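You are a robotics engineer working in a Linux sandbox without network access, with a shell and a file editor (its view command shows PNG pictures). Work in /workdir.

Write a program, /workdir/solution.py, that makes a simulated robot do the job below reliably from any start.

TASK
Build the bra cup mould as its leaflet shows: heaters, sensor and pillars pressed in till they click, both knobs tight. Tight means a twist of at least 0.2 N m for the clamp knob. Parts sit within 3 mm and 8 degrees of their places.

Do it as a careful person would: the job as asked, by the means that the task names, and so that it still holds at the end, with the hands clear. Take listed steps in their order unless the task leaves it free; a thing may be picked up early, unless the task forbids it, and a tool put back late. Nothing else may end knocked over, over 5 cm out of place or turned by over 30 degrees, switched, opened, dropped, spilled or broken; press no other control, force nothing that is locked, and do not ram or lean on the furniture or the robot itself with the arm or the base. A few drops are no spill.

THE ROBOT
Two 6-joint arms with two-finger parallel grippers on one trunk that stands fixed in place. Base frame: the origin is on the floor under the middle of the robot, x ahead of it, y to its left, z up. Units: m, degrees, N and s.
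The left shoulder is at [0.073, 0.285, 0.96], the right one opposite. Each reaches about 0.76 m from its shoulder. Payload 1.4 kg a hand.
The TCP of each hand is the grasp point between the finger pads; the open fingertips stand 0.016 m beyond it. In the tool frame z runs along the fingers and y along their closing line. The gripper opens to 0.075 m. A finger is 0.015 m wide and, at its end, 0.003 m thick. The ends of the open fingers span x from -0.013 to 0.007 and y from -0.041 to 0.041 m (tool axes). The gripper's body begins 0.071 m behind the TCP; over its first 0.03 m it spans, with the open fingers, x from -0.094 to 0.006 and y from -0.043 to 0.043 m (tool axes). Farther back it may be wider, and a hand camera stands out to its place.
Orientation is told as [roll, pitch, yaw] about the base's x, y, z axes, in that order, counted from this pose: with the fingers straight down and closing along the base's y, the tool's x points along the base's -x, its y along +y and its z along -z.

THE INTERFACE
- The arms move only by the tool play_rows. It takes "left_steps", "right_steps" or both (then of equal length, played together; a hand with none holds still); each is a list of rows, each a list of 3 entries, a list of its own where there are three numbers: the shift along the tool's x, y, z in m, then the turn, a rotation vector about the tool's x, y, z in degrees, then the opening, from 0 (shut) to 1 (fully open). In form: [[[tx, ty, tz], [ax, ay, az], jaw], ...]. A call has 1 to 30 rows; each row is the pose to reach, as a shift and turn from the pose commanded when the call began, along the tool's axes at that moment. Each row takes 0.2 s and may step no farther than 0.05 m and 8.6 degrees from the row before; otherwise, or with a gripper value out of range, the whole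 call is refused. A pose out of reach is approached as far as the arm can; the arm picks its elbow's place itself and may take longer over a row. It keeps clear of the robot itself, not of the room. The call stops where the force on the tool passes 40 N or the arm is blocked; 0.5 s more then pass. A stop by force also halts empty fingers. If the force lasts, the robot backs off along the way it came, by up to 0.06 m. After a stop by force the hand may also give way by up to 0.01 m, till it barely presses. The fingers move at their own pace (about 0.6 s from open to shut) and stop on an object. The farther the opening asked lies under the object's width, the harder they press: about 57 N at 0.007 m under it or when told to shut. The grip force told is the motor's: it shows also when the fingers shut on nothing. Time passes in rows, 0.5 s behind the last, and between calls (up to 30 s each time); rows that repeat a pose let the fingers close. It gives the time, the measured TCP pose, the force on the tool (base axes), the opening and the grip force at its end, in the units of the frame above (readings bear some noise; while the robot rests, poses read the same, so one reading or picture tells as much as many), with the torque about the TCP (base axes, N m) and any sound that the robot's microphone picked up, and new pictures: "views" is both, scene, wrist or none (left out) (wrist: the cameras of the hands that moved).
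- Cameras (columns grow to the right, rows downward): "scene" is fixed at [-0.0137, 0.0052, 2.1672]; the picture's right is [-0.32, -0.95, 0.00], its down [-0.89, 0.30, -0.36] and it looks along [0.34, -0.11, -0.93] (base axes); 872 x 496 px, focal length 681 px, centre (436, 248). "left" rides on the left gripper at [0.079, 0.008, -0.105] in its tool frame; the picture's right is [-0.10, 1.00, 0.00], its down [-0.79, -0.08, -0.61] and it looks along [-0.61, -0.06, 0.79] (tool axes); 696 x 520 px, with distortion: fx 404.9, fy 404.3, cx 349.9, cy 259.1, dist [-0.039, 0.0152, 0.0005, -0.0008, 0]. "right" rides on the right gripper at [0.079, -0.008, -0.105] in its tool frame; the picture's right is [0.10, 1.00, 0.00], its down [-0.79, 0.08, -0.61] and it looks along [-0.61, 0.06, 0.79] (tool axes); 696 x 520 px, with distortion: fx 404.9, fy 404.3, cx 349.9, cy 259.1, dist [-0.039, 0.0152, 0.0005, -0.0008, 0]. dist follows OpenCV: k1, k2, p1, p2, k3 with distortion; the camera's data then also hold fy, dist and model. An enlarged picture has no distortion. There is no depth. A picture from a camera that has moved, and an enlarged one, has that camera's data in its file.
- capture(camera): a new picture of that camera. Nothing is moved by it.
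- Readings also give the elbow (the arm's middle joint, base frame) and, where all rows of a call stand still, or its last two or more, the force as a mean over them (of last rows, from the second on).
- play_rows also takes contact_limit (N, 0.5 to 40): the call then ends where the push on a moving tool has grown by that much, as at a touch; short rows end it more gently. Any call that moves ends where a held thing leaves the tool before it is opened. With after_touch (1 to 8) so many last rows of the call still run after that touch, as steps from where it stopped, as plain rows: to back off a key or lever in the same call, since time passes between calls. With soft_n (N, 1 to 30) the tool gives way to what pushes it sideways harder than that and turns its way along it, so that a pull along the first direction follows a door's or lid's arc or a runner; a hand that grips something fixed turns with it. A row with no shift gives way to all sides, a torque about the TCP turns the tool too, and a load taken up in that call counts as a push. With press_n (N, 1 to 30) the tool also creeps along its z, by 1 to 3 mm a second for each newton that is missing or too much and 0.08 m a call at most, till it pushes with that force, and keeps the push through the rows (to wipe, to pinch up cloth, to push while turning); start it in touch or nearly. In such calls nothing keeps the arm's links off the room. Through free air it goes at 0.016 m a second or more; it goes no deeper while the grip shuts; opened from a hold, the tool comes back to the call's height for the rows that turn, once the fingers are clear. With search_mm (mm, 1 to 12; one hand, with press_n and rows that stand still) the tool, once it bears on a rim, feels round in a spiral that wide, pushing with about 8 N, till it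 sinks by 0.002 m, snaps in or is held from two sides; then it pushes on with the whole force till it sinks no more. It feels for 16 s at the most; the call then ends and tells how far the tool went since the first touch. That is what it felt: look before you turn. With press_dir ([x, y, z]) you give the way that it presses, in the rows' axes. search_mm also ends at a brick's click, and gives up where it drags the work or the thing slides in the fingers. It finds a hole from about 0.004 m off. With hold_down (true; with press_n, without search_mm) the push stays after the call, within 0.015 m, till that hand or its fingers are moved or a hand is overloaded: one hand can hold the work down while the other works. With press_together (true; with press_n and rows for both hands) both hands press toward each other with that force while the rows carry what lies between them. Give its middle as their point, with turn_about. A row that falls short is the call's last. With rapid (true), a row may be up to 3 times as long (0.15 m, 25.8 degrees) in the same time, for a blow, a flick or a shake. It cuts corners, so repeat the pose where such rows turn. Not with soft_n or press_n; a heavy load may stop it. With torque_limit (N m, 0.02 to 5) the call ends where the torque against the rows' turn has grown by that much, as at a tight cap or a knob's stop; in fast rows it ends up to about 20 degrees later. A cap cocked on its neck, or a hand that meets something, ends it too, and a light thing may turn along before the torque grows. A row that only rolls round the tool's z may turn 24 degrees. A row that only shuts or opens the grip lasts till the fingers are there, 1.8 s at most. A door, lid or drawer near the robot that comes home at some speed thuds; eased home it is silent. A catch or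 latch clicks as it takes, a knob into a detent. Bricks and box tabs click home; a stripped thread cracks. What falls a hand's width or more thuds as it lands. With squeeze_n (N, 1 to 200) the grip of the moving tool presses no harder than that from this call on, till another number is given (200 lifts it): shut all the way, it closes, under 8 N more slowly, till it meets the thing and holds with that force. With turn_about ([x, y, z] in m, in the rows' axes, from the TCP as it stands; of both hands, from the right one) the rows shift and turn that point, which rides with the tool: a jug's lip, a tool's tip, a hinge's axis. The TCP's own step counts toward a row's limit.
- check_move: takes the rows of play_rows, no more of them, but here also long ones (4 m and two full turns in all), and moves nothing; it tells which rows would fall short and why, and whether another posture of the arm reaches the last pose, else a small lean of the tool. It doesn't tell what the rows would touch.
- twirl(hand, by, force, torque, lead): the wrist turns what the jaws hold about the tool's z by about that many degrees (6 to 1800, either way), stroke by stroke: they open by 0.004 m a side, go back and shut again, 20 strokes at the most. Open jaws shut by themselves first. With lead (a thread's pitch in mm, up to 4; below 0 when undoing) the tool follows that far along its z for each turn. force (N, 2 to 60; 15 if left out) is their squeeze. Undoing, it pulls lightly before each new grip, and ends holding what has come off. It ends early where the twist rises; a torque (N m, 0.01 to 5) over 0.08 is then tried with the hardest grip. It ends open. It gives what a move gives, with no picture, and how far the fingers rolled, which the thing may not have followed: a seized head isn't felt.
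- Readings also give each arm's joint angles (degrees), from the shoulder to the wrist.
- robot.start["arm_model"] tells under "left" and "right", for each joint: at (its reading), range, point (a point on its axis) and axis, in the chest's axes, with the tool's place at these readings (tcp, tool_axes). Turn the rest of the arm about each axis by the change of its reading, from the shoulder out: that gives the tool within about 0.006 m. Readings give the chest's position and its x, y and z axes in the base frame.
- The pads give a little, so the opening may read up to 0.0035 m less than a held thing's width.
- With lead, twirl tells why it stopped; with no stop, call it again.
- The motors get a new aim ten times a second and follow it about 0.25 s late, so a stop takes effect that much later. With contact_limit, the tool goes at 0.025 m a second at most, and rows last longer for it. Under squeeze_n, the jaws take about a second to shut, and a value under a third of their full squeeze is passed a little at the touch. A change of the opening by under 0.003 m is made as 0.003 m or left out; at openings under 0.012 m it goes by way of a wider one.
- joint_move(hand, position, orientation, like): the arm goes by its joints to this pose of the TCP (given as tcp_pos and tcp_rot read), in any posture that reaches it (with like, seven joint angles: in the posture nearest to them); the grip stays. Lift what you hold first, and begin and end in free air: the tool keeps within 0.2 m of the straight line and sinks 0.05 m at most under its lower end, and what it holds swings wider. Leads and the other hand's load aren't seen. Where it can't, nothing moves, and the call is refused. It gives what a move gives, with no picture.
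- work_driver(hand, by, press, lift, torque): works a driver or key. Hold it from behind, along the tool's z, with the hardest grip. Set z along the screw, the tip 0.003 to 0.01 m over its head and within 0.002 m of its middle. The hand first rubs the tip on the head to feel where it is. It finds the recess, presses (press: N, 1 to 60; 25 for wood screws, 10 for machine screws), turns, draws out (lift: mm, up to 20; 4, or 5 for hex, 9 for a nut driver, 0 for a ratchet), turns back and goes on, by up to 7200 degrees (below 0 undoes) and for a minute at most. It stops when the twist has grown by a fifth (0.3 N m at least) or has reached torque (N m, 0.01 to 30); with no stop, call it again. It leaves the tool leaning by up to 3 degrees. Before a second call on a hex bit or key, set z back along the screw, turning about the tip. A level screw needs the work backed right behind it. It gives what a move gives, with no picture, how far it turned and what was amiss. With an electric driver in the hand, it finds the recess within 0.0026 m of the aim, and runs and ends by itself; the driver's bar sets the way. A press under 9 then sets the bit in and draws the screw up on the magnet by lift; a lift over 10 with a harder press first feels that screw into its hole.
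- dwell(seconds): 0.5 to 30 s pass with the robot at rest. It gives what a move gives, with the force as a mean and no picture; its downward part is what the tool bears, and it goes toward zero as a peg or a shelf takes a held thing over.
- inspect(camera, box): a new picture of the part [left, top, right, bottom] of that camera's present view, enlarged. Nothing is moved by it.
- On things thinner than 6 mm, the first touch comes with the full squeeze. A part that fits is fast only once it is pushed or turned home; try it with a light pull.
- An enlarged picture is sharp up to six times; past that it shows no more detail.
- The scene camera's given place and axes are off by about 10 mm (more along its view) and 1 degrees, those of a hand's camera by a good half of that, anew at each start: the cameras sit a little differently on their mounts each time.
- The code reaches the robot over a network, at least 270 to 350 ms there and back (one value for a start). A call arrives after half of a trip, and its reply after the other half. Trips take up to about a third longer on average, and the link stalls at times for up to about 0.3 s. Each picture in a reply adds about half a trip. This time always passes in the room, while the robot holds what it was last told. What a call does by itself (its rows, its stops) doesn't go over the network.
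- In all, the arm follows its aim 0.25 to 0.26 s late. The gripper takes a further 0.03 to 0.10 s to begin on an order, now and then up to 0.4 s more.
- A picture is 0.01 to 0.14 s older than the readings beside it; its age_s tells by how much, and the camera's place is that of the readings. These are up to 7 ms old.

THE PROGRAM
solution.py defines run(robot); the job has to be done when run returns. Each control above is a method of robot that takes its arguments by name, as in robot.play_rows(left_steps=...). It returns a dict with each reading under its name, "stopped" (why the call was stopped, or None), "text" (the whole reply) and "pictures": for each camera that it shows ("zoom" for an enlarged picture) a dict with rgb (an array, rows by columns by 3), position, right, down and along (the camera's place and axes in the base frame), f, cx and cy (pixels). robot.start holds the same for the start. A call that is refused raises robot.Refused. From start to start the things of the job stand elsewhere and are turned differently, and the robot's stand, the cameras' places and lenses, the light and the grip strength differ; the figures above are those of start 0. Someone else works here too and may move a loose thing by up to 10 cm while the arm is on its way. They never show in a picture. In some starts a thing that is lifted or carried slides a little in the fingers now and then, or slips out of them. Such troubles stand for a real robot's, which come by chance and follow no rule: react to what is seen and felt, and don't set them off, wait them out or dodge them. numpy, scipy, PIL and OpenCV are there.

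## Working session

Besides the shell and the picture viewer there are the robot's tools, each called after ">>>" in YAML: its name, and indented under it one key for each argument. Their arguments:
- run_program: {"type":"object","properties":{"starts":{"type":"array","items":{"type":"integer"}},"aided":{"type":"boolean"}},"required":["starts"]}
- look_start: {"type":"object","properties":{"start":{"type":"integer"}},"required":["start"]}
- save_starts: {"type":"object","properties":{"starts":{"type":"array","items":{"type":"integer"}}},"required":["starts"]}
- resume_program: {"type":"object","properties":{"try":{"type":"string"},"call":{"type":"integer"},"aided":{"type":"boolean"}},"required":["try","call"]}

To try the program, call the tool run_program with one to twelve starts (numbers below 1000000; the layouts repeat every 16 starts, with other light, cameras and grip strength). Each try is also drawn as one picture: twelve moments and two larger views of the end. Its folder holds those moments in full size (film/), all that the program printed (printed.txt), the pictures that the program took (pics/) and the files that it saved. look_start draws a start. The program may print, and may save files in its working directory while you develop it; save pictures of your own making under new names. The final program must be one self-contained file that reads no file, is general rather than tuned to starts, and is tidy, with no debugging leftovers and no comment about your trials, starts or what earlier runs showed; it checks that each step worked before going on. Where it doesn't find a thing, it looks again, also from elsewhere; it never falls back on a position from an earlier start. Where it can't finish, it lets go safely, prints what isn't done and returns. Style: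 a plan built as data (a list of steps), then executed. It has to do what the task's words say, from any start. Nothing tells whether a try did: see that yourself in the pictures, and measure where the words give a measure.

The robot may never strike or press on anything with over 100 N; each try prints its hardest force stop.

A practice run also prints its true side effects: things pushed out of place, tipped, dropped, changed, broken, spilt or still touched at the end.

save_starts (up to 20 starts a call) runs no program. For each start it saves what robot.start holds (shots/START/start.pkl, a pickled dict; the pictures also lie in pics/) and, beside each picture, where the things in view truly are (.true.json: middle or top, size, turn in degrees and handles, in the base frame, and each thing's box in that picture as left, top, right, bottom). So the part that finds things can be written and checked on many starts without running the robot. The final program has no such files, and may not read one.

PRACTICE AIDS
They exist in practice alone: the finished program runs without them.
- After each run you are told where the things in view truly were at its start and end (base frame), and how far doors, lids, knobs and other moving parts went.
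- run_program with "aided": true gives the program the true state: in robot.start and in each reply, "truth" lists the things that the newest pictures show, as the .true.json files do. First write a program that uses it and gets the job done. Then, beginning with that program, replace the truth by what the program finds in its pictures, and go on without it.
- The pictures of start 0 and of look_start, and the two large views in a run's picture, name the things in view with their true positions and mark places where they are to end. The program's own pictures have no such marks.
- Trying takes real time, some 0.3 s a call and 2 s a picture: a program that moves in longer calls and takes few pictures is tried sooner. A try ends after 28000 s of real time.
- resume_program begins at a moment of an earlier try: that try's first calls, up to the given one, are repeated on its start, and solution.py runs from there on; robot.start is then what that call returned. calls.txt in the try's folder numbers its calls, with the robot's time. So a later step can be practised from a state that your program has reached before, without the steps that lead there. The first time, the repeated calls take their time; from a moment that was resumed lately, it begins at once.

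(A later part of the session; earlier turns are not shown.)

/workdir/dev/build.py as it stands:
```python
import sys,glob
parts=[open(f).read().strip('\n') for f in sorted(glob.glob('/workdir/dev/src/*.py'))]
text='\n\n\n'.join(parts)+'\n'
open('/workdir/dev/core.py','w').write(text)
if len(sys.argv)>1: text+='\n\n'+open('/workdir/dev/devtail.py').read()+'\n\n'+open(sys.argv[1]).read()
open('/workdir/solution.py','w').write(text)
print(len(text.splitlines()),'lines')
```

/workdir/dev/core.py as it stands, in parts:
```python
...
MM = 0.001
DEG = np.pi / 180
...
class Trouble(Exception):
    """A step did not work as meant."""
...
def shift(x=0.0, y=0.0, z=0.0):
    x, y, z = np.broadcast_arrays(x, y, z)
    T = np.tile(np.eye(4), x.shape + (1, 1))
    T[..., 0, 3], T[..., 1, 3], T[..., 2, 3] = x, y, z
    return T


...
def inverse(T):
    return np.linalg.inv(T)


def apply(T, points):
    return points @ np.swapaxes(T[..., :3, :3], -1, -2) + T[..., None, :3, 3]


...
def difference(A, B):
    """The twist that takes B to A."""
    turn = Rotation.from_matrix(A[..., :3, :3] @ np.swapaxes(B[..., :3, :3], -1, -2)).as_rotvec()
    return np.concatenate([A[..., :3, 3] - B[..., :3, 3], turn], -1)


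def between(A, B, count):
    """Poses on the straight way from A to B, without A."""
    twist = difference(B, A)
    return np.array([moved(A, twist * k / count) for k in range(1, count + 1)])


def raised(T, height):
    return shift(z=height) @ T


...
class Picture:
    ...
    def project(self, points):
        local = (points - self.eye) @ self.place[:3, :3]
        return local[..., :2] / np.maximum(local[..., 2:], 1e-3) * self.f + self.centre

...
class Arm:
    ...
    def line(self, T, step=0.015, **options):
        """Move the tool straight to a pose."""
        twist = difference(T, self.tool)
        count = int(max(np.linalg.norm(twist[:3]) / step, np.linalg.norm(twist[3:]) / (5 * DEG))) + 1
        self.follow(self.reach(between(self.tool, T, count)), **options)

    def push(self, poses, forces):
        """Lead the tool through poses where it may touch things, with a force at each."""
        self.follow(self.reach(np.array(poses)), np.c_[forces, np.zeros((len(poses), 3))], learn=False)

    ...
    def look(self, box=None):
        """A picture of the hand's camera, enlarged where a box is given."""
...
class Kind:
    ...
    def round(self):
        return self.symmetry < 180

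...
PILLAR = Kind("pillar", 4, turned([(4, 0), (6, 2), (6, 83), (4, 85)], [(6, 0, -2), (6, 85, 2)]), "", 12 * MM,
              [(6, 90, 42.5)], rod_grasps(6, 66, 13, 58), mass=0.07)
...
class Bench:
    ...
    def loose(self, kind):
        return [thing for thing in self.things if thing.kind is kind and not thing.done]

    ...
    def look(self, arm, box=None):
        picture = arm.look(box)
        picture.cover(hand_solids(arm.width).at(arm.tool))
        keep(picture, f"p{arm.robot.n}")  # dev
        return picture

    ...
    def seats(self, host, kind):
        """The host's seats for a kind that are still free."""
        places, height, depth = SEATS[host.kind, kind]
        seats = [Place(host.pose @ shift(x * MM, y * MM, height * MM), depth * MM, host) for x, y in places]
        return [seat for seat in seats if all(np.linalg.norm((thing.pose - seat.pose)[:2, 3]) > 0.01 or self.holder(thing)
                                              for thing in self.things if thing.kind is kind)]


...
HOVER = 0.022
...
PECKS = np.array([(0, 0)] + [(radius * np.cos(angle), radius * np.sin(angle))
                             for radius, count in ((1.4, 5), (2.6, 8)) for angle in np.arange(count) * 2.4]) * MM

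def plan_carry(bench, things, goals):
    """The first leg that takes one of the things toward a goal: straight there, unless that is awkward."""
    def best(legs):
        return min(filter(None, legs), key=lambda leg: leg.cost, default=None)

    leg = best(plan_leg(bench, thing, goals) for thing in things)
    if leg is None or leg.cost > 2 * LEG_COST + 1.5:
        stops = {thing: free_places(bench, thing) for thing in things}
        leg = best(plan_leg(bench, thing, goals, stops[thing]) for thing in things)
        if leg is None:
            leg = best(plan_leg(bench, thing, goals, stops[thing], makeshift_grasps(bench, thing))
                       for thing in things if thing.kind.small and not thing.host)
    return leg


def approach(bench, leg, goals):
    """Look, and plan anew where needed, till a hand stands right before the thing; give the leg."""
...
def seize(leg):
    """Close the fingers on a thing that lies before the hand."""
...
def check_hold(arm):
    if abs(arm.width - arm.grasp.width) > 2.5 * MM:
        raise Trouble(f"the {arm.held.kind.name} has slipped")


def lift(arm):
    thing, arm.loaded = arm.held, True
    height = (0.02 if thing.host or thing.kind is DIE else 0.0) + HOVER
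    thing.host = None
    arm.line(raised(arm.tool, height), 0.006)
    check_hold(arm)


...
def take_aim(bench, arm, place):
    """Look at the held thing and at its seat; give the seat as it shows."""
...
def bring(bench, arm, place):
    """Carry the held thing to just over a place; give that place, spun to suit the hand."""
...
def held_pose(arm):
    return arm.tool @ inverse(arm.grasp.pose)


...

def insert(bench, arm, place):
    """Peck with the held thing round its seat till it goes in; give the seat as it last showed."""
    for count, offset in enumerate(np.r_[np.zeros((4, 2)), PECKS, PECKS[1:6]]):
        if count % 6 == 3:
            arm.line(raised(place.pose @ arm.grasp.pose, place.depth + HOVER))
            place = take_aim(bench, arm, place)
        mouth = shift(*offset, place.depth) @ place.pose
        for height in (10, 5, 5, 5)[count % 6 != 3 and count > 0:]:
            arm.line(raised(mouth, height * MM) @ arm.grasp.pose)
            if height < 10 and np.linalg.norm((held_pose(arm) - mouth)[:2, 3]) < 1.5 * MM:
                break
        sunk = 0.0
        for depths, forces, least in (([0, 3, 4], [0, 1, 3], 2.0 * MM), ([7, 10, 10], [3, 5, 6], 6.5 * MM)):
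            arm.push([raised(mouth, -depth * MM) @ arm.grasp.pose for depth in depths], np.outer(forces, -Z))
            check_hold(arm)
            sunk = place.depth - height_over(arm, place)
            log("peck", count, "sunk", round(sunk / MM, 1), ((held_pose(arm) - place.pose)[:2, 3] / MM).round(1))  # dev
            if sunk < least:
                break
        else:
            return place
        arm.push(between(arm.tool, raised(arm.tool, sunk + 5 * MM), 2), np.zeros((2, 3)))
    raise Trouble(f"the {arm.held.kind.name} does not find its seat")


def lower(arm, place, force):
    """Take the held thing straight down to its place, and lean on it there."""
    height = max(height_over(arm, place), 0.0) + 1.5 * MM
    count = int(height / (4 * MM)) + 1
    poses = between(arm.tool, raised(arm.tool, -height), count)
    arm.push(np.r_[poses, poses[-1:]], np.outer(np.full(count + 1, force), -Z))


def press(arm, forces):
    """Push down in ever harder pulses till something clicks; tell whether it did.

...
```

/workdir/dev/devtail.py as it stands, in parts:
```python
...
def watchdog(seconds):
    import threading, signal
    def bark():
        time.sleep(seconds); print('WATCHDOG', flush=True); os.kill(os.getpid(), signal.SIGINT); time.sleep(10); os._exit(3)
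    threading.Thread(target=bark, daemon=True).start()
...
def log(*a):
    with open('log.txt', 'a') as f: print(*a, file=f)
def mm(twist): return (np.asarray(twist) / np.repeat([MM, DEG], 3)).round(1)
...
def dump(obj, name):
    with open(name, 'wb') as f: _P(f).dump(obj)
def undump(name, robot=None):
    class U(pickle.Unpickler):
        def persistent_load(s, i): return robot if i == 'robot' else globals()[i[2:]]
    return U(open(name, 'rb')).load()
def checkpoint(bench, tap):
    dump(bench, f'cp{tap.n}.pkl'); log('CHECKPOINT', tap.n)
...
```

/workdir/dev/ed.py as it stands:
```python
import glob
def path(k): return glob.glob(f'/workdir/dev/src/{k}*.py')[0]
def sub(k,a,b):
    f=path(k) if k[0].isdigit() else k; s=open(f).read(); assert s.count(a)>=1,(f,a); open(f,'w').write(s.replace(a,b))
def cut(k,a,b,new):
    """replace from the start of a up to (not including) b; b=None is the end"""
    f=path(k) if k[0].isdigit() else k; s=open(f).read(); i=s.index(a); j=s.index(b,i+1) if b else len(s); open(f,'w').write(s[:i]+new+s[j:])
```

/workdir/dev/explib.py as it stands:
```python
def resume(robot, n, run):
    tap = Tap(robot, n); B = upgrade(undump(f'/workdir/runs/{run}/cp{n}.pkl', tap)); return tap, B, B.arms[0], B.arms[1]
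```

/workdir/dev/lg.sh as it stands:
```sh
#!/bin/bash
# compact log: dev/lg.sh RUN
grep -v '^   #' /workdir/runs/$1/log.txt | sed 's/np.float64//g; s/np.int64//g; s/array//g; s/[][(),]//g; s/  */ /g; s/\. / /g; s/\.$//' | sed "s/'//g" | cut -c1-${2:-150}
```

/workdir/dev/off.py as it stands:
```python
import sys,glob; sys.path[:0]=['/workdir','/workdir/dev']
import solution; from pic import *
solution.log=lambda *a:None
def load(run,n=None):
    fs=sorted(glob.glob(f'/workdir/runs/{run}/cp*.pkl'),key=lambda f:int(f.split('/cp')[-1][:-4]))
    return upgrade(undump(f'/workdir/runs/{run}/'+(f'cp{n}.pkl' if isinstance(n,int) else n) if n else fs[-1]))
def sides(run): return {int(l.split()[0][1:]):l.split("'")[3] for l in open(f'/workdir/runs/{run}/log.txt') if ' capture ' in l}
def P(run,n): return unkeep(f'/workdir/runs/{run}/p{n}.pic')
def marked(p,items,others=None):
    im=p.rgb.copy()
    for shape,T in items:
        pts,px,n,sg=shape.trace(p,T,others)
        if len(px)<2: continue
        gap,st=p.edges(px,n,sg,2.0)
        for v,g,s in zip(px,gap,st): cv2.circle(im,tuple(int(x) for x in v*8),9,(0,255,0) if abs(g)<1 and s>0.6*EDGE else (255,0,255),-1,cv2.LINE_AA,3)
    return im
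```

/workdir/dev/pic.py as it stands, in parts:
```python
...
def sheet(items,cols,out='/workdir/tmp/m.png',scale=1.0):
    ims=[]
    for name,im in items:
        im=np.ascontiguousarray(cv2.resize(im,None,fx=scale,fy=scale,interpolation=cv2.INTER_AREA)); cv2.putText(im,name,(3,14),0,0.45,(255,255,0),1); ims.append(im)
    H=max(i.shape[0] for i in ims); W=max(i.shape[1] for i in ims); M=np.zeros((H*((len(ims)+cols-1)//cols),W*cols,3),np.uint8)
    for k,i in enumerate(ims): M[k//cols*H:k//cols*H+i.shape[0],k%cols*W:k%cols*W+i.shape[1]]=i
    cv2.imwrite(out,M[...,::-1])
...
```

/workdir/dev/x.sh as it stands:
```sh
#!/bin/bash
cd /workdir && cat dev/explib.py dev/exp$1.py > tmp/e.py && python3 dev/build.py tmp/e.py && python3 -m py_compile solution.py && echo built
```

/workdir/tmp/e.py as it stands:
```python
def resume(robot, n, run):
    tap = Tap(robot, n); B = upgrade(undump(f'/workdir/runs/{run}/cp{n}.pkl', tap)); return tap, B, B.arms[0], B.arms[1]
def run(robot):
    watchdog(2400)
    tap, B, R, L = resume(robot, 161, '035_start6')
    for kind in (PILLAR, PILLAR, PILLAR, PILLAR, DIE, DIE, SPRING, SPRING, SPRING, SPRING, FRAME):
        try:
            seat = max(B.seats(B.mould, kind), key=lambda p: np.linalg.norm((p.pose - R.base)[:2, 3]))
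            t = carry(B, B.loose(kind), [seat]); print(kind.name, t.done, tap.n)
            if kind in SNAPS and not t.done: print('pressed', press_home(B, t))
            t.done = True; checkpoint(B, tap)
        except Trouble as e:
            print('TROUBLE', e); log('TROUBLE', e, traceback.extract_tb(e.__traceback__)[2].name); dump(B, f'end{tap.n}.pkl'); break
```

```bash
cd /workdir; dev/lg.sh 036_start6 130 | grep -v '^plan\|^host rack'
```

```text
recheck pillar 0.8 0.8 20 0.1 0 0 0 0 0 
recheck pillar 0.57 0.57 88 0.7 0.5 -0.1 -0.2 -0.2 0 
seize pillar right miss 0.8 0.3 -1.5 -0.2 -0.2 0.1 tilt 30
held pillar 0.82 86 0.1 -0.1 1.3 0.1 -0.9 -0 
host plate 0.94 71 0.1 -1.2 0.3 0 -0 -0.1
peck 0 sunk 2.9 0.8 -1.7
peck 0 sunk 2.1 1.3 -1.3
peck 1 sunk 3.1 -1.1 -1.8
peck 1 sunk 2.3 -1.4 -0.4
peck 2 sunk 3.0 -1.9 -0 
peck 2 sunk 2.3 -1.7 0.4
held pillar 0.85 84 -0 0.2 -0.2 -0.1 0.2 0.1
host plate 0.94 73 0.3 0.1 0.3 0 -0 -0.1
peck 3 sunk 3.5 -0.9 -1.7
peck 3 sunk 2.4 -0.4 -0.6
peck 4 sunk 3.9 -4.1 -0.1
peck 4 sunk 2.7 -2.5 -0.6
peck 5 sunk 2.7 -1.1 0.9
peck 5 sunk 2.7 -0.4 0.9
peck 6 sunk 3.2 -1.7 -0.8
peck 6 sunk 1.8 -1.5 0.5
peck 7 sunk 2.9 0.1 -4.8
peck 7 sunk 2.3 0.5 -4.7
peck 8 sunk 2.5 -0.4 -1.2
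peck 8 sunk 2.4 -1 -0.1
held pillar 0.75 84 0.2 0 -0.3 -0 0.4 0 
host plate 0.97 95 0.6 0.4 -1.7 -0.1 -0.1 0.2
peck 9 sunk 1.3 0.5 0.1
peck 10 sunk 1.4 1.5 -0.6
peck 11 sunk 0.9 -4.7 1.6
peck 12 sunk 1.4 -1.7 -2.1
peck 13 sunk 2.1 -1.3 2.6
peck 13 sunk 0.8 -0.7 3 
peck 14 sunk 1.6 -4.1 -0.6
held pillar 0.85 84 0.1 0 -0.6 -0 0.4 0 
host plate 0.96 72 -0.1 -0.8 0.6 0 -0 0 
peck 15 sunk 1.6 0.7 -2.2
peck 16 sunk 2.3 -3.4 5.1
peck 16 sunk 1.4 -2.2 4.4
peck 17 sunk 2.1 -2.3 -2.5
peck 17 sunk 0.8 -1.5 -1.7
peck 18 sunk 1.1 1.9 -1 
peck 19 sunk 2.2 -1.5 -0.4
peck 19 sunk 1.6 -1.8 1.2
peck 20 sunk 2.2 -0.9 -1 
peck 20 sunk 1.3 -1.1 0 
held pillar 0.68 84 0.2 -0 -0.6 0 0.5 -0 
host plate 0.98 81 -0.3 0 0.2 0 0 0.1
peck 21 sunk 2.1 -0 0.9
peck 21 sunk 1.6 2.1 -1.3
peck 22 sunk 1.3 -3 1
TROUBLE the pillar does not find its seat put
```

```bash
cd /workdir; cat > dev/exp15.py <<'E'
def run(robot):
    watchdog(1500)
    tap, B, R, L = resume(robot, 161, '035_start6')
    seat = max(B.seats(B.mould, PILLAR), key=lambda p: np.linalg.norm((p.pose - R.base)[:2, 3]))
    leg = approach(B, plan_carry(B, B.loose(PILLAR), [seat]), [seat]); seize(leg); lift(leg.arm); arm = leg.arm
    place = bring(B, arm, leg.place); checkpoint(B, tap)
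    for offset in np.array([(0, 0), (0, 0), (0, 0), (2, 0), (0, 2), (-2, 0), (0, -2), (2, 2), (2, -2)]) * MM:
        mouth = shift(*offset, place.depth) @ place.pose
        for h in (8, 5): arm.line(raised(mouth, h * MM) @ arm.grasp.pose)
        arm.push([raised(mouth, -depth * MM) @ arm.grasp.pose for depth in (0, 3, 4, 5)], np.outer([0, 1, 3, 3], -Z))
        p = B.look(arm)
        log('touch', tap.n, offset / MM, mm(difference(held_pose(arm), raised(place.pose, place.depth))), [t['middle'] for t in tap.truth if t['name'] == 'guide pillar'])
        dump((held_pose(arm), place.pose), f'h{tap.n}.pkl')
        arm.push(between(arm.tool, raised(arm.tool, 7 * MM), 2), np.zeros((2, 3)))
E
dev/x.sh 15
```

```text
1960 lines
built
```

>>> resume_program:
  try: "035_start6"
  call: 161
  aided: true

```text
start 6: the program crashed; ended at 454 s after 18 calls; force stops 0; side effects: cm pillar3 is still touched; picture: runs/037_start6/film.png
truly, at the start (base frame, m): die spring middle [0.336, -0.289, 0.763], turned 168.0 degrees; die spring middle [0.269, -0.31, 0.763], turned -16.0 degrees; die spring middle [0.282, 0.018, 0.763], turned 12.0 degrees; die spring middle [0.483, -0.552, 0.763], turned 78.0 degrees; cup die middle [0.324, 0.423, 0.77], turned 8.0 degrees; cup die middle [0.324, 0.188, 0.78], turned -83.0 degrees; clamp frame middle [0.566, 0.376, 0.766], turned -17.0 degrees; guide pillar middle [0.495, -0.238, 0.787], turned -97.0 degrees; guide pillar middle [0.489, -0.288, 0.787], turned -97.0 degrees; guide pillar middle [0.482, -0.337, 0.787], turned -97.0 degrees; guide pillar middle [0.476, -0.387, 0.787], turned -97.0 degrees; heater cartridge middle [0.241, -0.254, 0.748], turned 41.0 degrees; heater cartridge middle [0.648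, -0.284, 0.748], turned 3.0 degrees; heater cartridge middle [0.283, -0.047, 0.748], turned -167.0 degrees; heater cartridge middle [0.315, -0.108, 0.748], turned 149.0 degrees; heat sensor middle [0.588, -0.283, 0.746], turned -47.0 degrees
truly, at the end (base frame, m): die spring middle [0.336, -0.289, 0.763], turned 168.0 degrees; die spring middle [0.269, -0.31, 0.763], turned -16.0 degrees; die spring middle [0.282, 0.018, 0.763], turned 12.0 degrees; die spring middle [0.483, -0.552, 0.763], turned 78.0 degrees; cup die middle [0.324, 0.423, 0.77], turned 8.0 degrees; cup die middle [0.324, 0.188, 0.78], turned -83.0 degrees; clamp frame middle [0.566, 0.376, 0.766], turned -17.0 degrees; guide pillar middle [0.495, -0.238, 0.787], turned -97.0 degrees; guide pillar middle [0.489, -0.288, 0.787], turned -97.0 degrees; guide pillar middle [0.482, -0.337, 0.787], turned -97.0 degrees; guide pillar middle [0.498, 0.085, 0.804], turned -105.0 degrees; heater cartridge middle [0.241, -0.254, 0.748], turned 41.0 degrees; heater cartridge middle [0.648, -0.284, 0.748], turned 3.0 degrees; heater cartridge middle [0.506, 0.029, 0.764], turned -15.0 degrees; heater cartridge middle [0.315, -0.108, 0.748], turned 149.0 degrees; heat sensor middle [0.588, -0.283, 0.746], turned -47.0 degrees
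Traceback (most recent call last):
  File "solution.py", line 1958, in run
    log('touch', tap.n, offset / MM, mm(difference(held_pose(arm), raised(place.pose, place.depth))), [t['middle'] for t in tap.truth if t['name'] == 'guide pillar'])
                                                                                                       ~^^^^^^^^^^
KeyError: 'middle'
```

```bash
cd /workdir; dev/lg.sh 037_start6 130 | grep -v '^plan\|^host rack'; cat > tmp/a.py <<'E'
import sys; sys.path[:0]=['/workdir/dev']
from off import *
run='037_start6'; ims=[]
for f in sorted(glob.glob(f'/workdir/runs/{run}/h*.pkl')):
    n=int(f.split('/h')[-1][:-4]); p=P(run,n); H,S=undump(f)
    im=cv2.resize(np.clip(p.rgb[60:150,315:405]*1.6,0,255).astype(np.uint8),None,fx=4,fy=4,interpolation=cv2.INTER_CUBIC)
    a=np.arange(24)*15*DEG; ring=np.c_[np.cos(a),np.sin(a),0*a]
    for pts,c in ((apply(H,ring*4*MM),(0,255,0)),(apply(raised(S,16*MM),ring*6*MM),(255,0,255))):
        for u in p.project(pts): cv2.circle(im,tuple(int(v) for v in (u-[315,60]+.5)*4-.5),1,c,-1)
    ims.append((str(n),im))
sheet(ims,3)
E
python3 tmp/a.py
```

```text
recheck pillar 0.75 0.75 20 0.1 0 0 0 0 -0 
recheck pillar 0.57 0.57 88 0.5 0.5 0 -0.2 -0.1 0 
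seize pillar right miss 0.6 1.1 -1 -0.2 0.3 0 tilt 30
held pillar 0.83 83 -0.4 -0.1 1.1 -0 -0.9 0 
host plate 0.93 73 -0.1 -1.2 -0.1 -0 0 -0.1
CHECKPOINT 175Traceback (most recent call last):
  File "/workdir/tmp/a.py", line 11, in <module>
    sheet(ims,3)
    ~~~~~^^^^^^^
  File "/workdir/dev/pic.py", line 7, in sheet
    H=max(i.shape[0] for i in ims); W=max(i.shape[1] for i in ims); M=np.zeros((H*((len(ims)+cols-1)//cols),W*cols,3),np.uint8)
ValueError: max() iterable argument is empty
```

View /workdir/tmp/m.png

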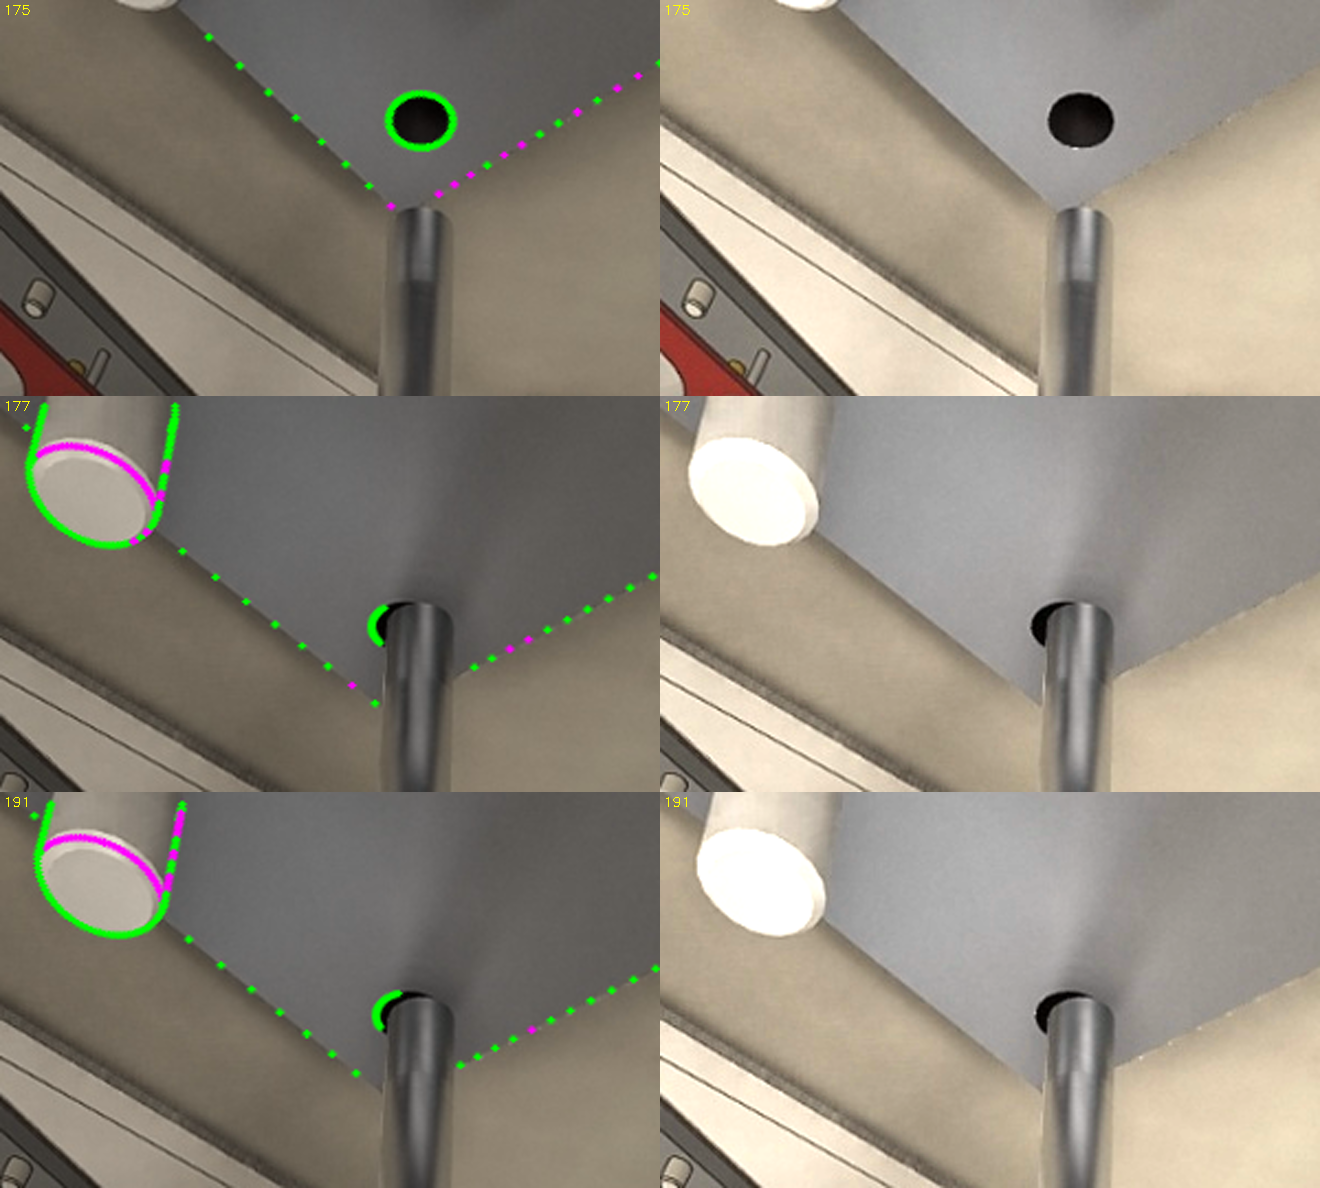

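```bash
cd /workdir; python3 -c "
import json;print(json.load(open('shots/6/pics/000_scene.true.json'))[:1] if isinstance(json.load(open('shots/6/pics/000_scene.true.json')),list) else str(json.load(open('shots/6/pics/000_scene.true.json')))[:400])"
cat > dev/exp15.py <<'E'
def run(robot):
    watchdog(1500)
    tap, B, R, L = resume(robot, 175, '037_start6'); arm = R
    place = max(B.seats(B.mould, PILLAR), key=lambda p: np.linalg.norm((p.pose - R.base)[:2, 3]))
    place.pose = min(place.pose @ PILLAR.spins, key=lambda T: np.linalg.norm(difference(T, held_pose(arm))[3:]))
    for offset in np.array([(0, 0), (0, 0), (0, 0), (2, 0), (0, 2), (-2, 0), (0, -2), (2, 2), (2, -2)]) * MM:
        mouth = shift(*offset, place.depth) @ place.pose
        for h in (8, 5): arm.line(raised(mouth, h * MM) @ arm.grasp.pose)
        arm.push([raised(mouth, -depth * MM) @ arm.grasp.pose for depth in (0, 3, 4, 5)], np.outer([0, 1, 3, 3], -Z))
        p = B.look(arm)
        log('touch', tap.n, offset / MM, mm(difference(held_pose(arm), raised(place.pose, place.depth))), [list(t.values())[1] for t in tap.truth if t['name'] == 'guide pillar'])
        dump((held_pose(arm), place.pose), f'h{tap.n}.pkl')
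        arm.push(between(arm.tool, raised(arm.tool, 7 * MM), 2), np.zeros((2, 3)))
E
dev/x.sh 15; rm tmp/m.png
```

```text
{'time_s': 0.0, 'things': [{'name': 'die spring', 'centre': [0.336, -0.289, 0.763], 'size': [0.021, 0.02, 0.046], 'yaw': 168.0, 'tilt': 0, 'foot_top_z': [0.74, 0.786], 'box': [459, 325, 468, 340]}, {'name': 'die spring', 'centre': [0.269, -0.31, 0.763], 'size': [0.021, 0.02, 0.046], 'yaw': -16.0, 'tilt': 0, 'foot_top_z': [0.74, 0.786], 'box': [445, 345, 454, 359]}, {'name': 'die spring', 'centre':
1959 lines
built
```

>>> resume_program:
  try: "037_start6"
  call: 175
  aided: true

```text
start 6: the program ran to its end; ended at 498 s after 45 calls; force stops 0; side effects: cm pillar3 is still touched; picture: runs/038_start6/film.png
truly, at the start (base frame, m): die spring middle [0.336, -0.289, 0.763], turned 168.0 degrees; die spring middle [0.269, -0.31, 0.763], turned -16.0 degrees; die spring middle [0.282, 0.018, 0.763], turned 12.0 degrees; die spring middle [0.483, -0.552, 0.763], turned 78.0 degrees; cup die middle [0.324, 0.423, 0.77], turned 8.0 degrees; cup die middle [0.324, 0.188, 0.78], turned -83.0 degrees; clamp frame middle [0.566, 0.376, 0.766], turned -17.0 degrees; guide pillar middle [0.495, -0.238, 0.787], turned -97.0 degrees; guide pillar middle [0.489, -0.288, 0.787], turned -97.0 degrees; guide pillar middle [0.482, -0.337, 0.787], turned -97.0 degrees; guide pillar middle [0.476, -0.387, 0.787], turned -97.0 degrees; heater cartridge middle [0.241, -0.254, 0.748], turned 41.0 degrees; heater cartridge middle [0.648, -0.284, 0.748], turned 3.0 degrees; heater cartridge middle [0.283, -0.047, 0.748], turned -167.0 degrees; heater cartridge middle [0.315, -0.108, 0.748], turned 149.0 degrees; heat sensor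 middle [0.588, -0.283, 0.746], turned -47.0 degrees
truly, at the end (base frame, m): die spring middle [0.336, -0.289, 0.763], turned 168.0 degrees; die spring middle [0.269, -0.31, 0.763], turned -16.0 degrees; die spring middle [0.282, 0.018, 0.763], turned 12.0 degrees; die spring middle [0.483, -0.552, 0.763], turned 78.0 degrees; cup die middle [0.324, 0.423, 0.77], turned 8.0 degrees; cup die middle [0.324, 0.188, 0.78], turned -83.0 degrees; clamp frame middle [0.566, 0.376, 0.766], turned -17.0 degrees; guide pillar middle [0.495, -0.238, 0.787], turned -97.0 degrees; guide pillar middle [0.489, -0.288, 0.787], turned -97.0 degrees; guide pillar middle [0.482, -0.337, 0.787], turned -97.0 degrees; guide pillar middle [0.498, 0.081, 0.808], turned -104.0 degrees; heater cartridge middle [0.241, -0.254, 0.748], turned 41.0 degrees; heater cartridge middle [0.648, -0.284, 0.748], turned 3.0 degrees; heater cartridge middle [0.506, 0.029, 0.764], turned -15.0 degrees; heater cartridge middle [0.315, -0.108, 0.748], turned 149.0 degrees; heat sensor middle [0.588, -0.283, 0.746], turned -47.0 degrees
```

```bash
cd /workdir; dev/lg.sh 038_start6 130 | grep -v '^plan\|^host rack'; sed -i 's/037_start6/038_start6/' tmp/a.py; python3 tmp/a.py
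```

```text
touch 179 0 0 -0.6 -0.6 -2.1 0 0 0 0.495 -0.238 0.787 0.489 -0.288 0.787 0.482 -0.337 0.787 0.499 0.086 0.804
touch 184 0 0 -1.6 -1.7 -2.8 -0.2 0.4 0 0.495 -0.238 0.787 0.489 -0.288 0.787 0.482 -0.337 0.787 0.498 0.085 0.804
touch 189 0 0 -2.4 -1.3 -2.2 -0.2 0.3 0.1 0.495 -0.238 0.787 0.489 -0.288 0.787 0.482 -0.337 0.787 0.498 0.085 0.804
touch 194 2 0 1.6 -2.6 -2 -0.2 0.1 -0.3 0.495 -0.238 0.787 0.489 -0.288 0.787 0.482 -0.337 0.787 0.502 0.083 0.804
touch 199 0 2 -1.1 0.2 -1.8 -0.3 0.1 0 0.495 -0.238 0.787 0.489 -0.288 0.787 0.482 -0.337 0.787 0.499 0.086 0.804
touch 204 -2 0 -5.3 -1.8 -2.3 -0.3 0.6 -0.4 0.495 -0.238 0.787 0.489 -0.288 0.787 0.482 -0.337 0.787 0.496 0.084 0.804
touch 209 0 -2 -2.2 -3.3 -2.4 -0.4 0.4 0.2 0.495 -0.238 0.787 0.489 -0.288 0.787 0.482 -0.337 0.787 0.499 0.082 0.804
touch 214 2 2 1.7 1.2 -9.6 -0.1 0.2 -0.1 0.495 -0.238 0.787 0.489 -0.288 0.787 0.482 -0.337 0.787 0.502 0.087 0.798
touch 219 2 -2 -2.3 -2.9 -2.7 -0.3 0.6 0.1 0.495 -0.238 0.787 0.489 -0.288 0.787 0.482 -0.337 0.787 0.499 0.082 0.804
```

View /workdir/tmp/m.png

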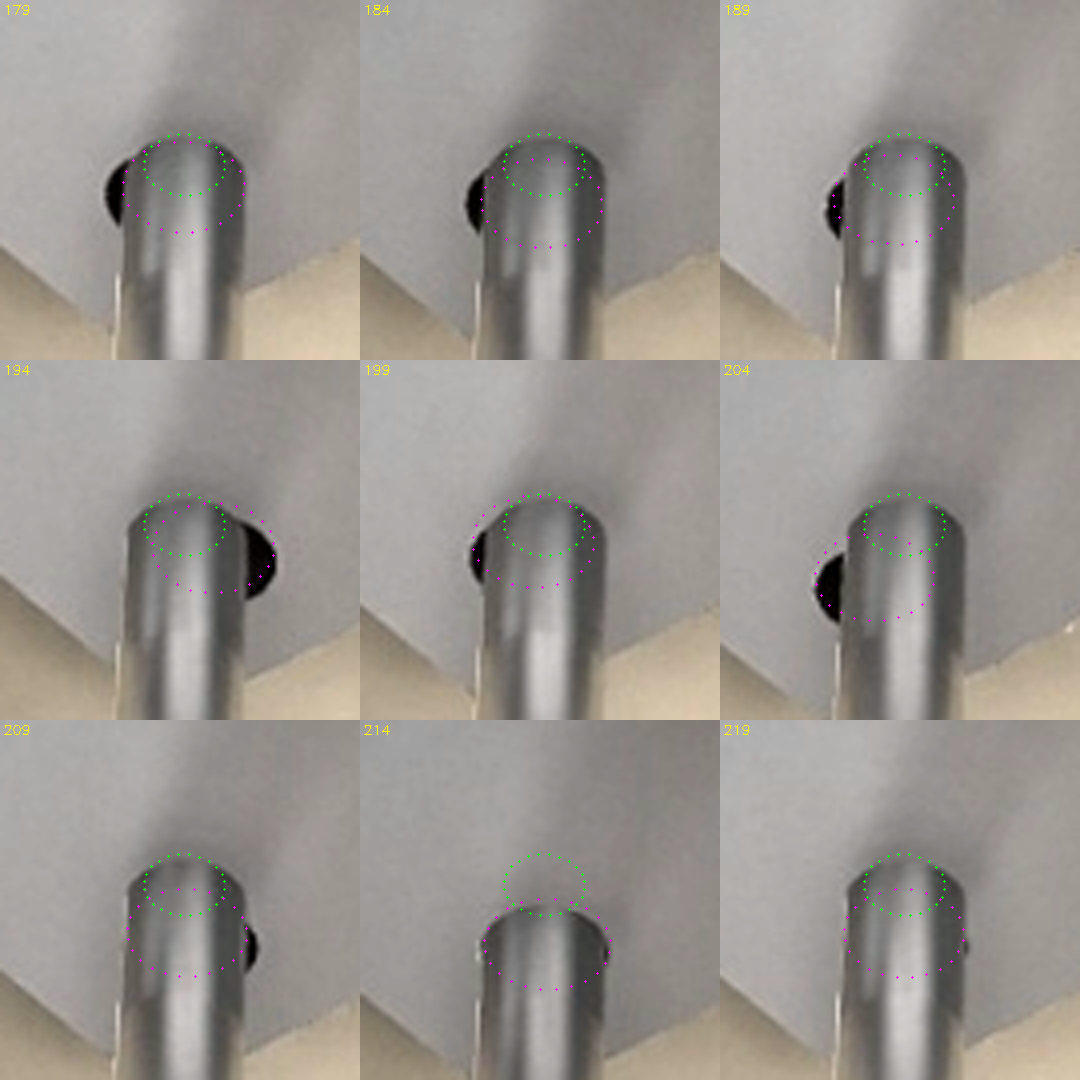

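```bash
cd /workdir; python3 - <<'E'
import sys; sys.path[:0]=['dev']
from ed import *
cut('80','PECKS =','def plan_carry','''PECKS = np.array([(0, 0)] * 3 + [(radius * np.cos(2.4 * k), radius * np.sin(2.4 * k))
                                 for k, radius in enumerate(np.linspace(0.7, 3.2, 21))]) * MM


''')
cut('80','def insert','def lower','''def insert(bench, arm, place):
    """Peck with the held thing round its seat till it goes in; give the seat as it last showed.

    A picture leaves the seat's distance in doubt. The height at which a peck meets the rim settles it.
    """
    drift, touches = np.zeros(2), []
    arm.line(raised(place.pose @ arm.grasp.pose, place.depth + 12 * MM))
    for count, offset in enumerate(PECKS):
        if count % 8 == 7:
            arm.line(raised(place.pose @ arm.grasp.pose, place.depth + HOVER))
            place, touches = take_aim(bench, arm, place), []
        mouth = raised(place.pose, place.depth)
        if touches:
            sight = mouth[:3, 3] - (mouth @ arm.grasp.pose @ arm.mount)[:3, 3]
            sight = np.r_[sight[:2] * arm.held.kind.round / min(sight[2], -0.05), 1.0]
            mouth = shift(*sight * np.clip(np.median(touches) - mouth[2, 3], -4 * MM, 4 * MM)) @ mouth
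        aim = shift(*offset - drift) @ mouth @ arm.grasp.pose
        arm.line(raised(aim, 7 * MM))
        hover = (held_pose(arm) - mouth)[:2, 3] - offset + drift  # dev
        for depths, forces, least in (([-3, 0, 3, 4], [0, 0, 1, 3], 2.0 * MM), ([7, 10, 10], [3, 5, 6], 6.5 * MM)):
            arm.push([raised(aim, -depth * MM) for depth in depths], np.outer(forces, -Z))
            check_hold(arm)
            off = (held_pose(arm) - mouth)[:3, 3]
            log("peck", count, (off / MM).round(1), "hover", (hover / MM).round(1), "got", ((off[:2] - offset + drift) / MM).round(1))  # dev
            if -off[2] < least:
                break
        else:
            return place
        touches.append(held_pose(arm)[2, 3])
        drift = np.clip(drift + 0.5 * (off[:2] - offset), -4 * MM, 4 * MM)
        arm.push(between(arm.tool, raised(arm.tool, 7 * MM - off[2]), 2), np.zeros((2, 3)))
    raise Trouble(f"the {arm.held.kind.name} does not find its seat")


''')
E
dev/x.sh 14
```

```text
1966 lines
built
```

>>> resume_program:
  try: "035_start6"
  call: 161
  aided: true

```text
start 6: the program ran to its end; ended at 632 s after 137 calls; force stops 0; side effects: cm pillar2 is still touched; picture: runs/039_start6/film.png
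truly, at the start (base frame, m): die spring middle [0.336, -0.289, 0.763], turned 168.0 degrees; die spring middle [0.269, -0.31, 0.763], turned -16.0 degrees; die spring middle [0.282, 0.018, 0.763], turned 12.0 degrees; die spring middle [0.483, -0.552, 0.763], turned 78.0 degrees; cup die middle [0.324, 0.423, 0.77], turned 8.0 degrees; cup die middle [0.324, 0.188, 0.78], turned -83.0 degrees; clamp frame middle [0.566, 0.376, 0.766], turned -17.0 degrees; guide pillar middle [0.495, -0.238, 0.787], turned -97.0 degrees; guide pillar middle [0.489, -0.288, 0.787], turned -97.0 degrees; guide pillar middle [0.482, -0.337, 0.787], turned -97.0 degrees; guide pillar middle [0.476, -0.387, 0.787], turned -97.0 degrees; heater cartridge middle [0.241, -0.254, 0.748], turned 41.0 degrees; heater cartridge middle [0.648, -0.284, 0.748], turned 3.0 degrees; heater cartridge middle [0.283, -0.047, 0.748], turned -167.0 degrees; heater cartridge middle [0.315, -0.108, 0.748], turned 149.0 degrees; heat sensor middle [0.588, -0.283, 0.746], turned -47.0 degrees
truly, at the end (base frame, m): die spring middle [0.336, -0.289, 0.763], turned 168.0 degrees; die spring middle [0.269, -0.31, 0.763], turned -16.0 degrees; die spring middle [0.282, 0.018, 0.763], turned 12.0 degrees; die spring middle [0.483, -0.552, 0.763], turned 78.0 degrees; cup die middle [0.324, 0.423, 0.77], turned 8.0 degrees; cup die middle [0.324, 0.188, 0.78], turned -83.0 degrees; clamp frame middle [0.566, 0.376, 0.766], turned -17.0 degrees; guide pillar middle [0.378, 0.087, 0.788], turned -104.0 degrees; guide pillar middle [0.489, -0.288, 0.787], turned -97.0 degrees; guide pillar middle [0.497, -0.168, 0.807], turned 120.0 degrees; guide pillar middle [0.502, 0.087, 0.788], turned -107.0 degrees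; heater cartridge middle [0.241, -0.254, 0.748], turned 41.0 degrees; heater cartridge middle [0.648, -0.284, 0.748], turned 3.0 degrees; heater cartridge middle [0.506, 0.029, 0.764], turned -15.0 degrees; heater cartridge middle [0.315, -0.108, 0.748], turned 149.0 degrees; heat sensor middle [0.588, -0.283, 0.746], turned -47.0 degrees
pillar True 186
pillar True 207
TROUBLE the pillar does not find its seat
```

```bash
cd /workdir; dev/lg.sh 039_start6 130 | grep -v '^plan\|^host rack\|^recheck pil'
```

```text
seize pillar right miss -2 -0.7 0.4 0.2 -0.2 -0.4 tilt 30
held pillar 0.74 88 0.3 0.3 -1 -0.3 1 0.2
host plate 0.94 71 -0.1 -1.2 -0.2 -0 0 -0.1
peck 0 -1.4 -2.9 -10.2 hover 0.7 -0.4 got -1.4 -2.9
peck 0 -1.4 -2.9 -13.1 hover 0.7 -0.4 got -1.4 -2.9
press 12 None 501.2 80.6 814.2
press 18 snap None 500.8 85 812.9
put pillar height -0.6 heard snap
CHECKPOINT 186
seize pillar right miss -0 -1 -1.4 0.2 -0.2 0 tilt 16
held pillar 0.7 78 -0.8 0.1 -0.1 -0.1 -0.2 0 
host plate 0.84 391 1.6 0.6 -0.1 -0 0 -0 
peck 0 -3.7 -0.8 -14.2 hover -1.5 1.4 got -3.7 -0.8
peck 0 -1 -2 -17 hover -1.5 1.4 got -1 -2
press 12 None 377.5 81.2 813.6
press 18 None 375.6 82.6 813.5
press 23 snap None 375.5 83.4 812.2
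put pillar height -2.5 heard snap
CHECKPOINT 207
seize pillar right miss 0.4 -0.8 1.2 0.3 0.1 -0 tilt 0
held pillar 0.66 30 -7.5 0.3 -2.6 -0.2 -6.1 -0 
host plate 0.89 268 -0.6 -0.5 0.5 -0.2 -0.1 0.1
peck 0 0.3 1.3 1.6 hover -0.8 0.7 got 0.3 1.3
peck 1 1.6 -1.8 0.4 hover 0.3 1.9 got 1.7 -1.1
peck 2 -0.2 0.1 -0.8 hover 2 -2.8 got 0.7 -0.1
peck 3 -1.2 0.9 -0.5 hover 0.7 2.2 got -1.1 0.8
peck 4 0.8 1 -0.6 hover -1 -1.4 got 1.2 0.7
peck 5 0.1 -1.1 0 hover 0.5 2.2 got 0.6 0.4
peck 6 -1 -3.8 -0.1 hover 3.6 0.2 got -1.1 -4.2
held pillar 0.36 26 -0 0.2 -0 -0 0 -0 
host plate 0.85 181 0.3 -0.1 -1.2 -0 0 -0 
peck 7 -1.1 -1 1.7 hover 1.9 -1.1 got -0.1 -2.7
peck 8 0.8 2.6 0.4 hover 0.6 -0.2 got -0.6 1 
peck 9 -0.5 0.7 -0.2 hover -0.2 -2 got -0.5 -1.4
peck 10 -1.8 -1.2 0.7 hover 1.1 2.4 got -1.6 -0.9
peck 11 1.2 -0.3 -0.2 hover 1.9 -2.4 got -1.3 -1.8
peck 12 -2 0.5 0.2 hover 0.9 -0.2 got -1.5 -1.6
peck 13 3.2 0.5 0.3 hover -0.8 1.9 got 1.1 0.8
peck 14 -0.2 1.8 -0.2 hover -1.4 1.1 got -0.9 -0.5
held pillar 0.48 25 -0.1 0.5 -0.1 -0 -0 -0 
host plate 0.54 187 -0.5 -2.3 1.8 0.2 -0.1 0.2
peck 15 -1.8 1.6 0.4 hover -0.5 -0.7 got -0.4 2.3
peck 16 0.5 -2.8 0.1 hover 0.3 -0.2 got -2.2 -1.4
peck 17 -0.2 1.1 -0.4 hover -0.3 0.3 got -0.1 -1.1
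peck 18 -0.2 -2.5 -0.1 hover -1.8 0.3 got -0.6 -0.6
peck 19 0.9 -0.2 0.4 hover 1.5 -1.5 got -1.8 -2.6
peck 20 -5.1 -0 0.3 hover -1.4 -1.6 got -3.6 -1.8
peck 21 7.3 -0.9 -0.4 hover 0.8 2.4 got 2.8 -0.5
peck 22 -0.2 2.5 -0.4 hover 1 -2.1 got 0.2 -1.7
held pillar 0.49 24 0.1 0.2 0 -0 -0 -0 
host plate 0.56 177 1 -1.2 1.3 0.3 -0.2 -0.1
peck 23 -4.2 -4.2 -0.6 hover 1.3 -3.2 got -2 -3.1
TROUBLE the pillar does not find its seat put
```

```bash
cd /workdir; grep -B1 '^held' runs/039_start6/log.txt | grep capture; cat > tmp/a.py <<'E'
import sys; sys.path[:0]=['/workdir/dev']
from off import *
solution.log=print
run='039_start6'; B=load(run,glob.glob(f'/workdir/runs/{run}/end*')[0].split('/')[-1]); R=B.arms[0]; ims=[]
ns=[int(l.split()[0][1:]) for l,m in zip(*(lambda L:(L,L[1:]))(open(f'/workdir/runs/{run}/log.txt').readlines())) if m.startswith('held')]
for n in ns[1:4]:
    p=P(run,n); H=p.place@inverse(R.mount)@inverse(PILLAR.grasps[2 if n>ns[1] else 3].pose)
    im=marked(p,[(PILLAR.shape,H)])
    ims+=[(str(n),cv2.resize(np.clip(i[60:360,270:450]*1.4,0,255).astype(np.uint8),None,fx=1.3,fy=1.3,interpolation=cv2.INTER_CUBIC)) for i in (p.rgb,im)]
sheet(ims,6)
E
python3 tmp/a.py
```

```text
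   #176 capture {'camera': 'right'}
   #196 capture {'camera': 'right'}
   #219 capture {'camera': 'right'}
   #243 capture {'camera': 'right'}
   #269 capture {'camera': 'right'}
   #295 capture {'camera': 'right'}
```

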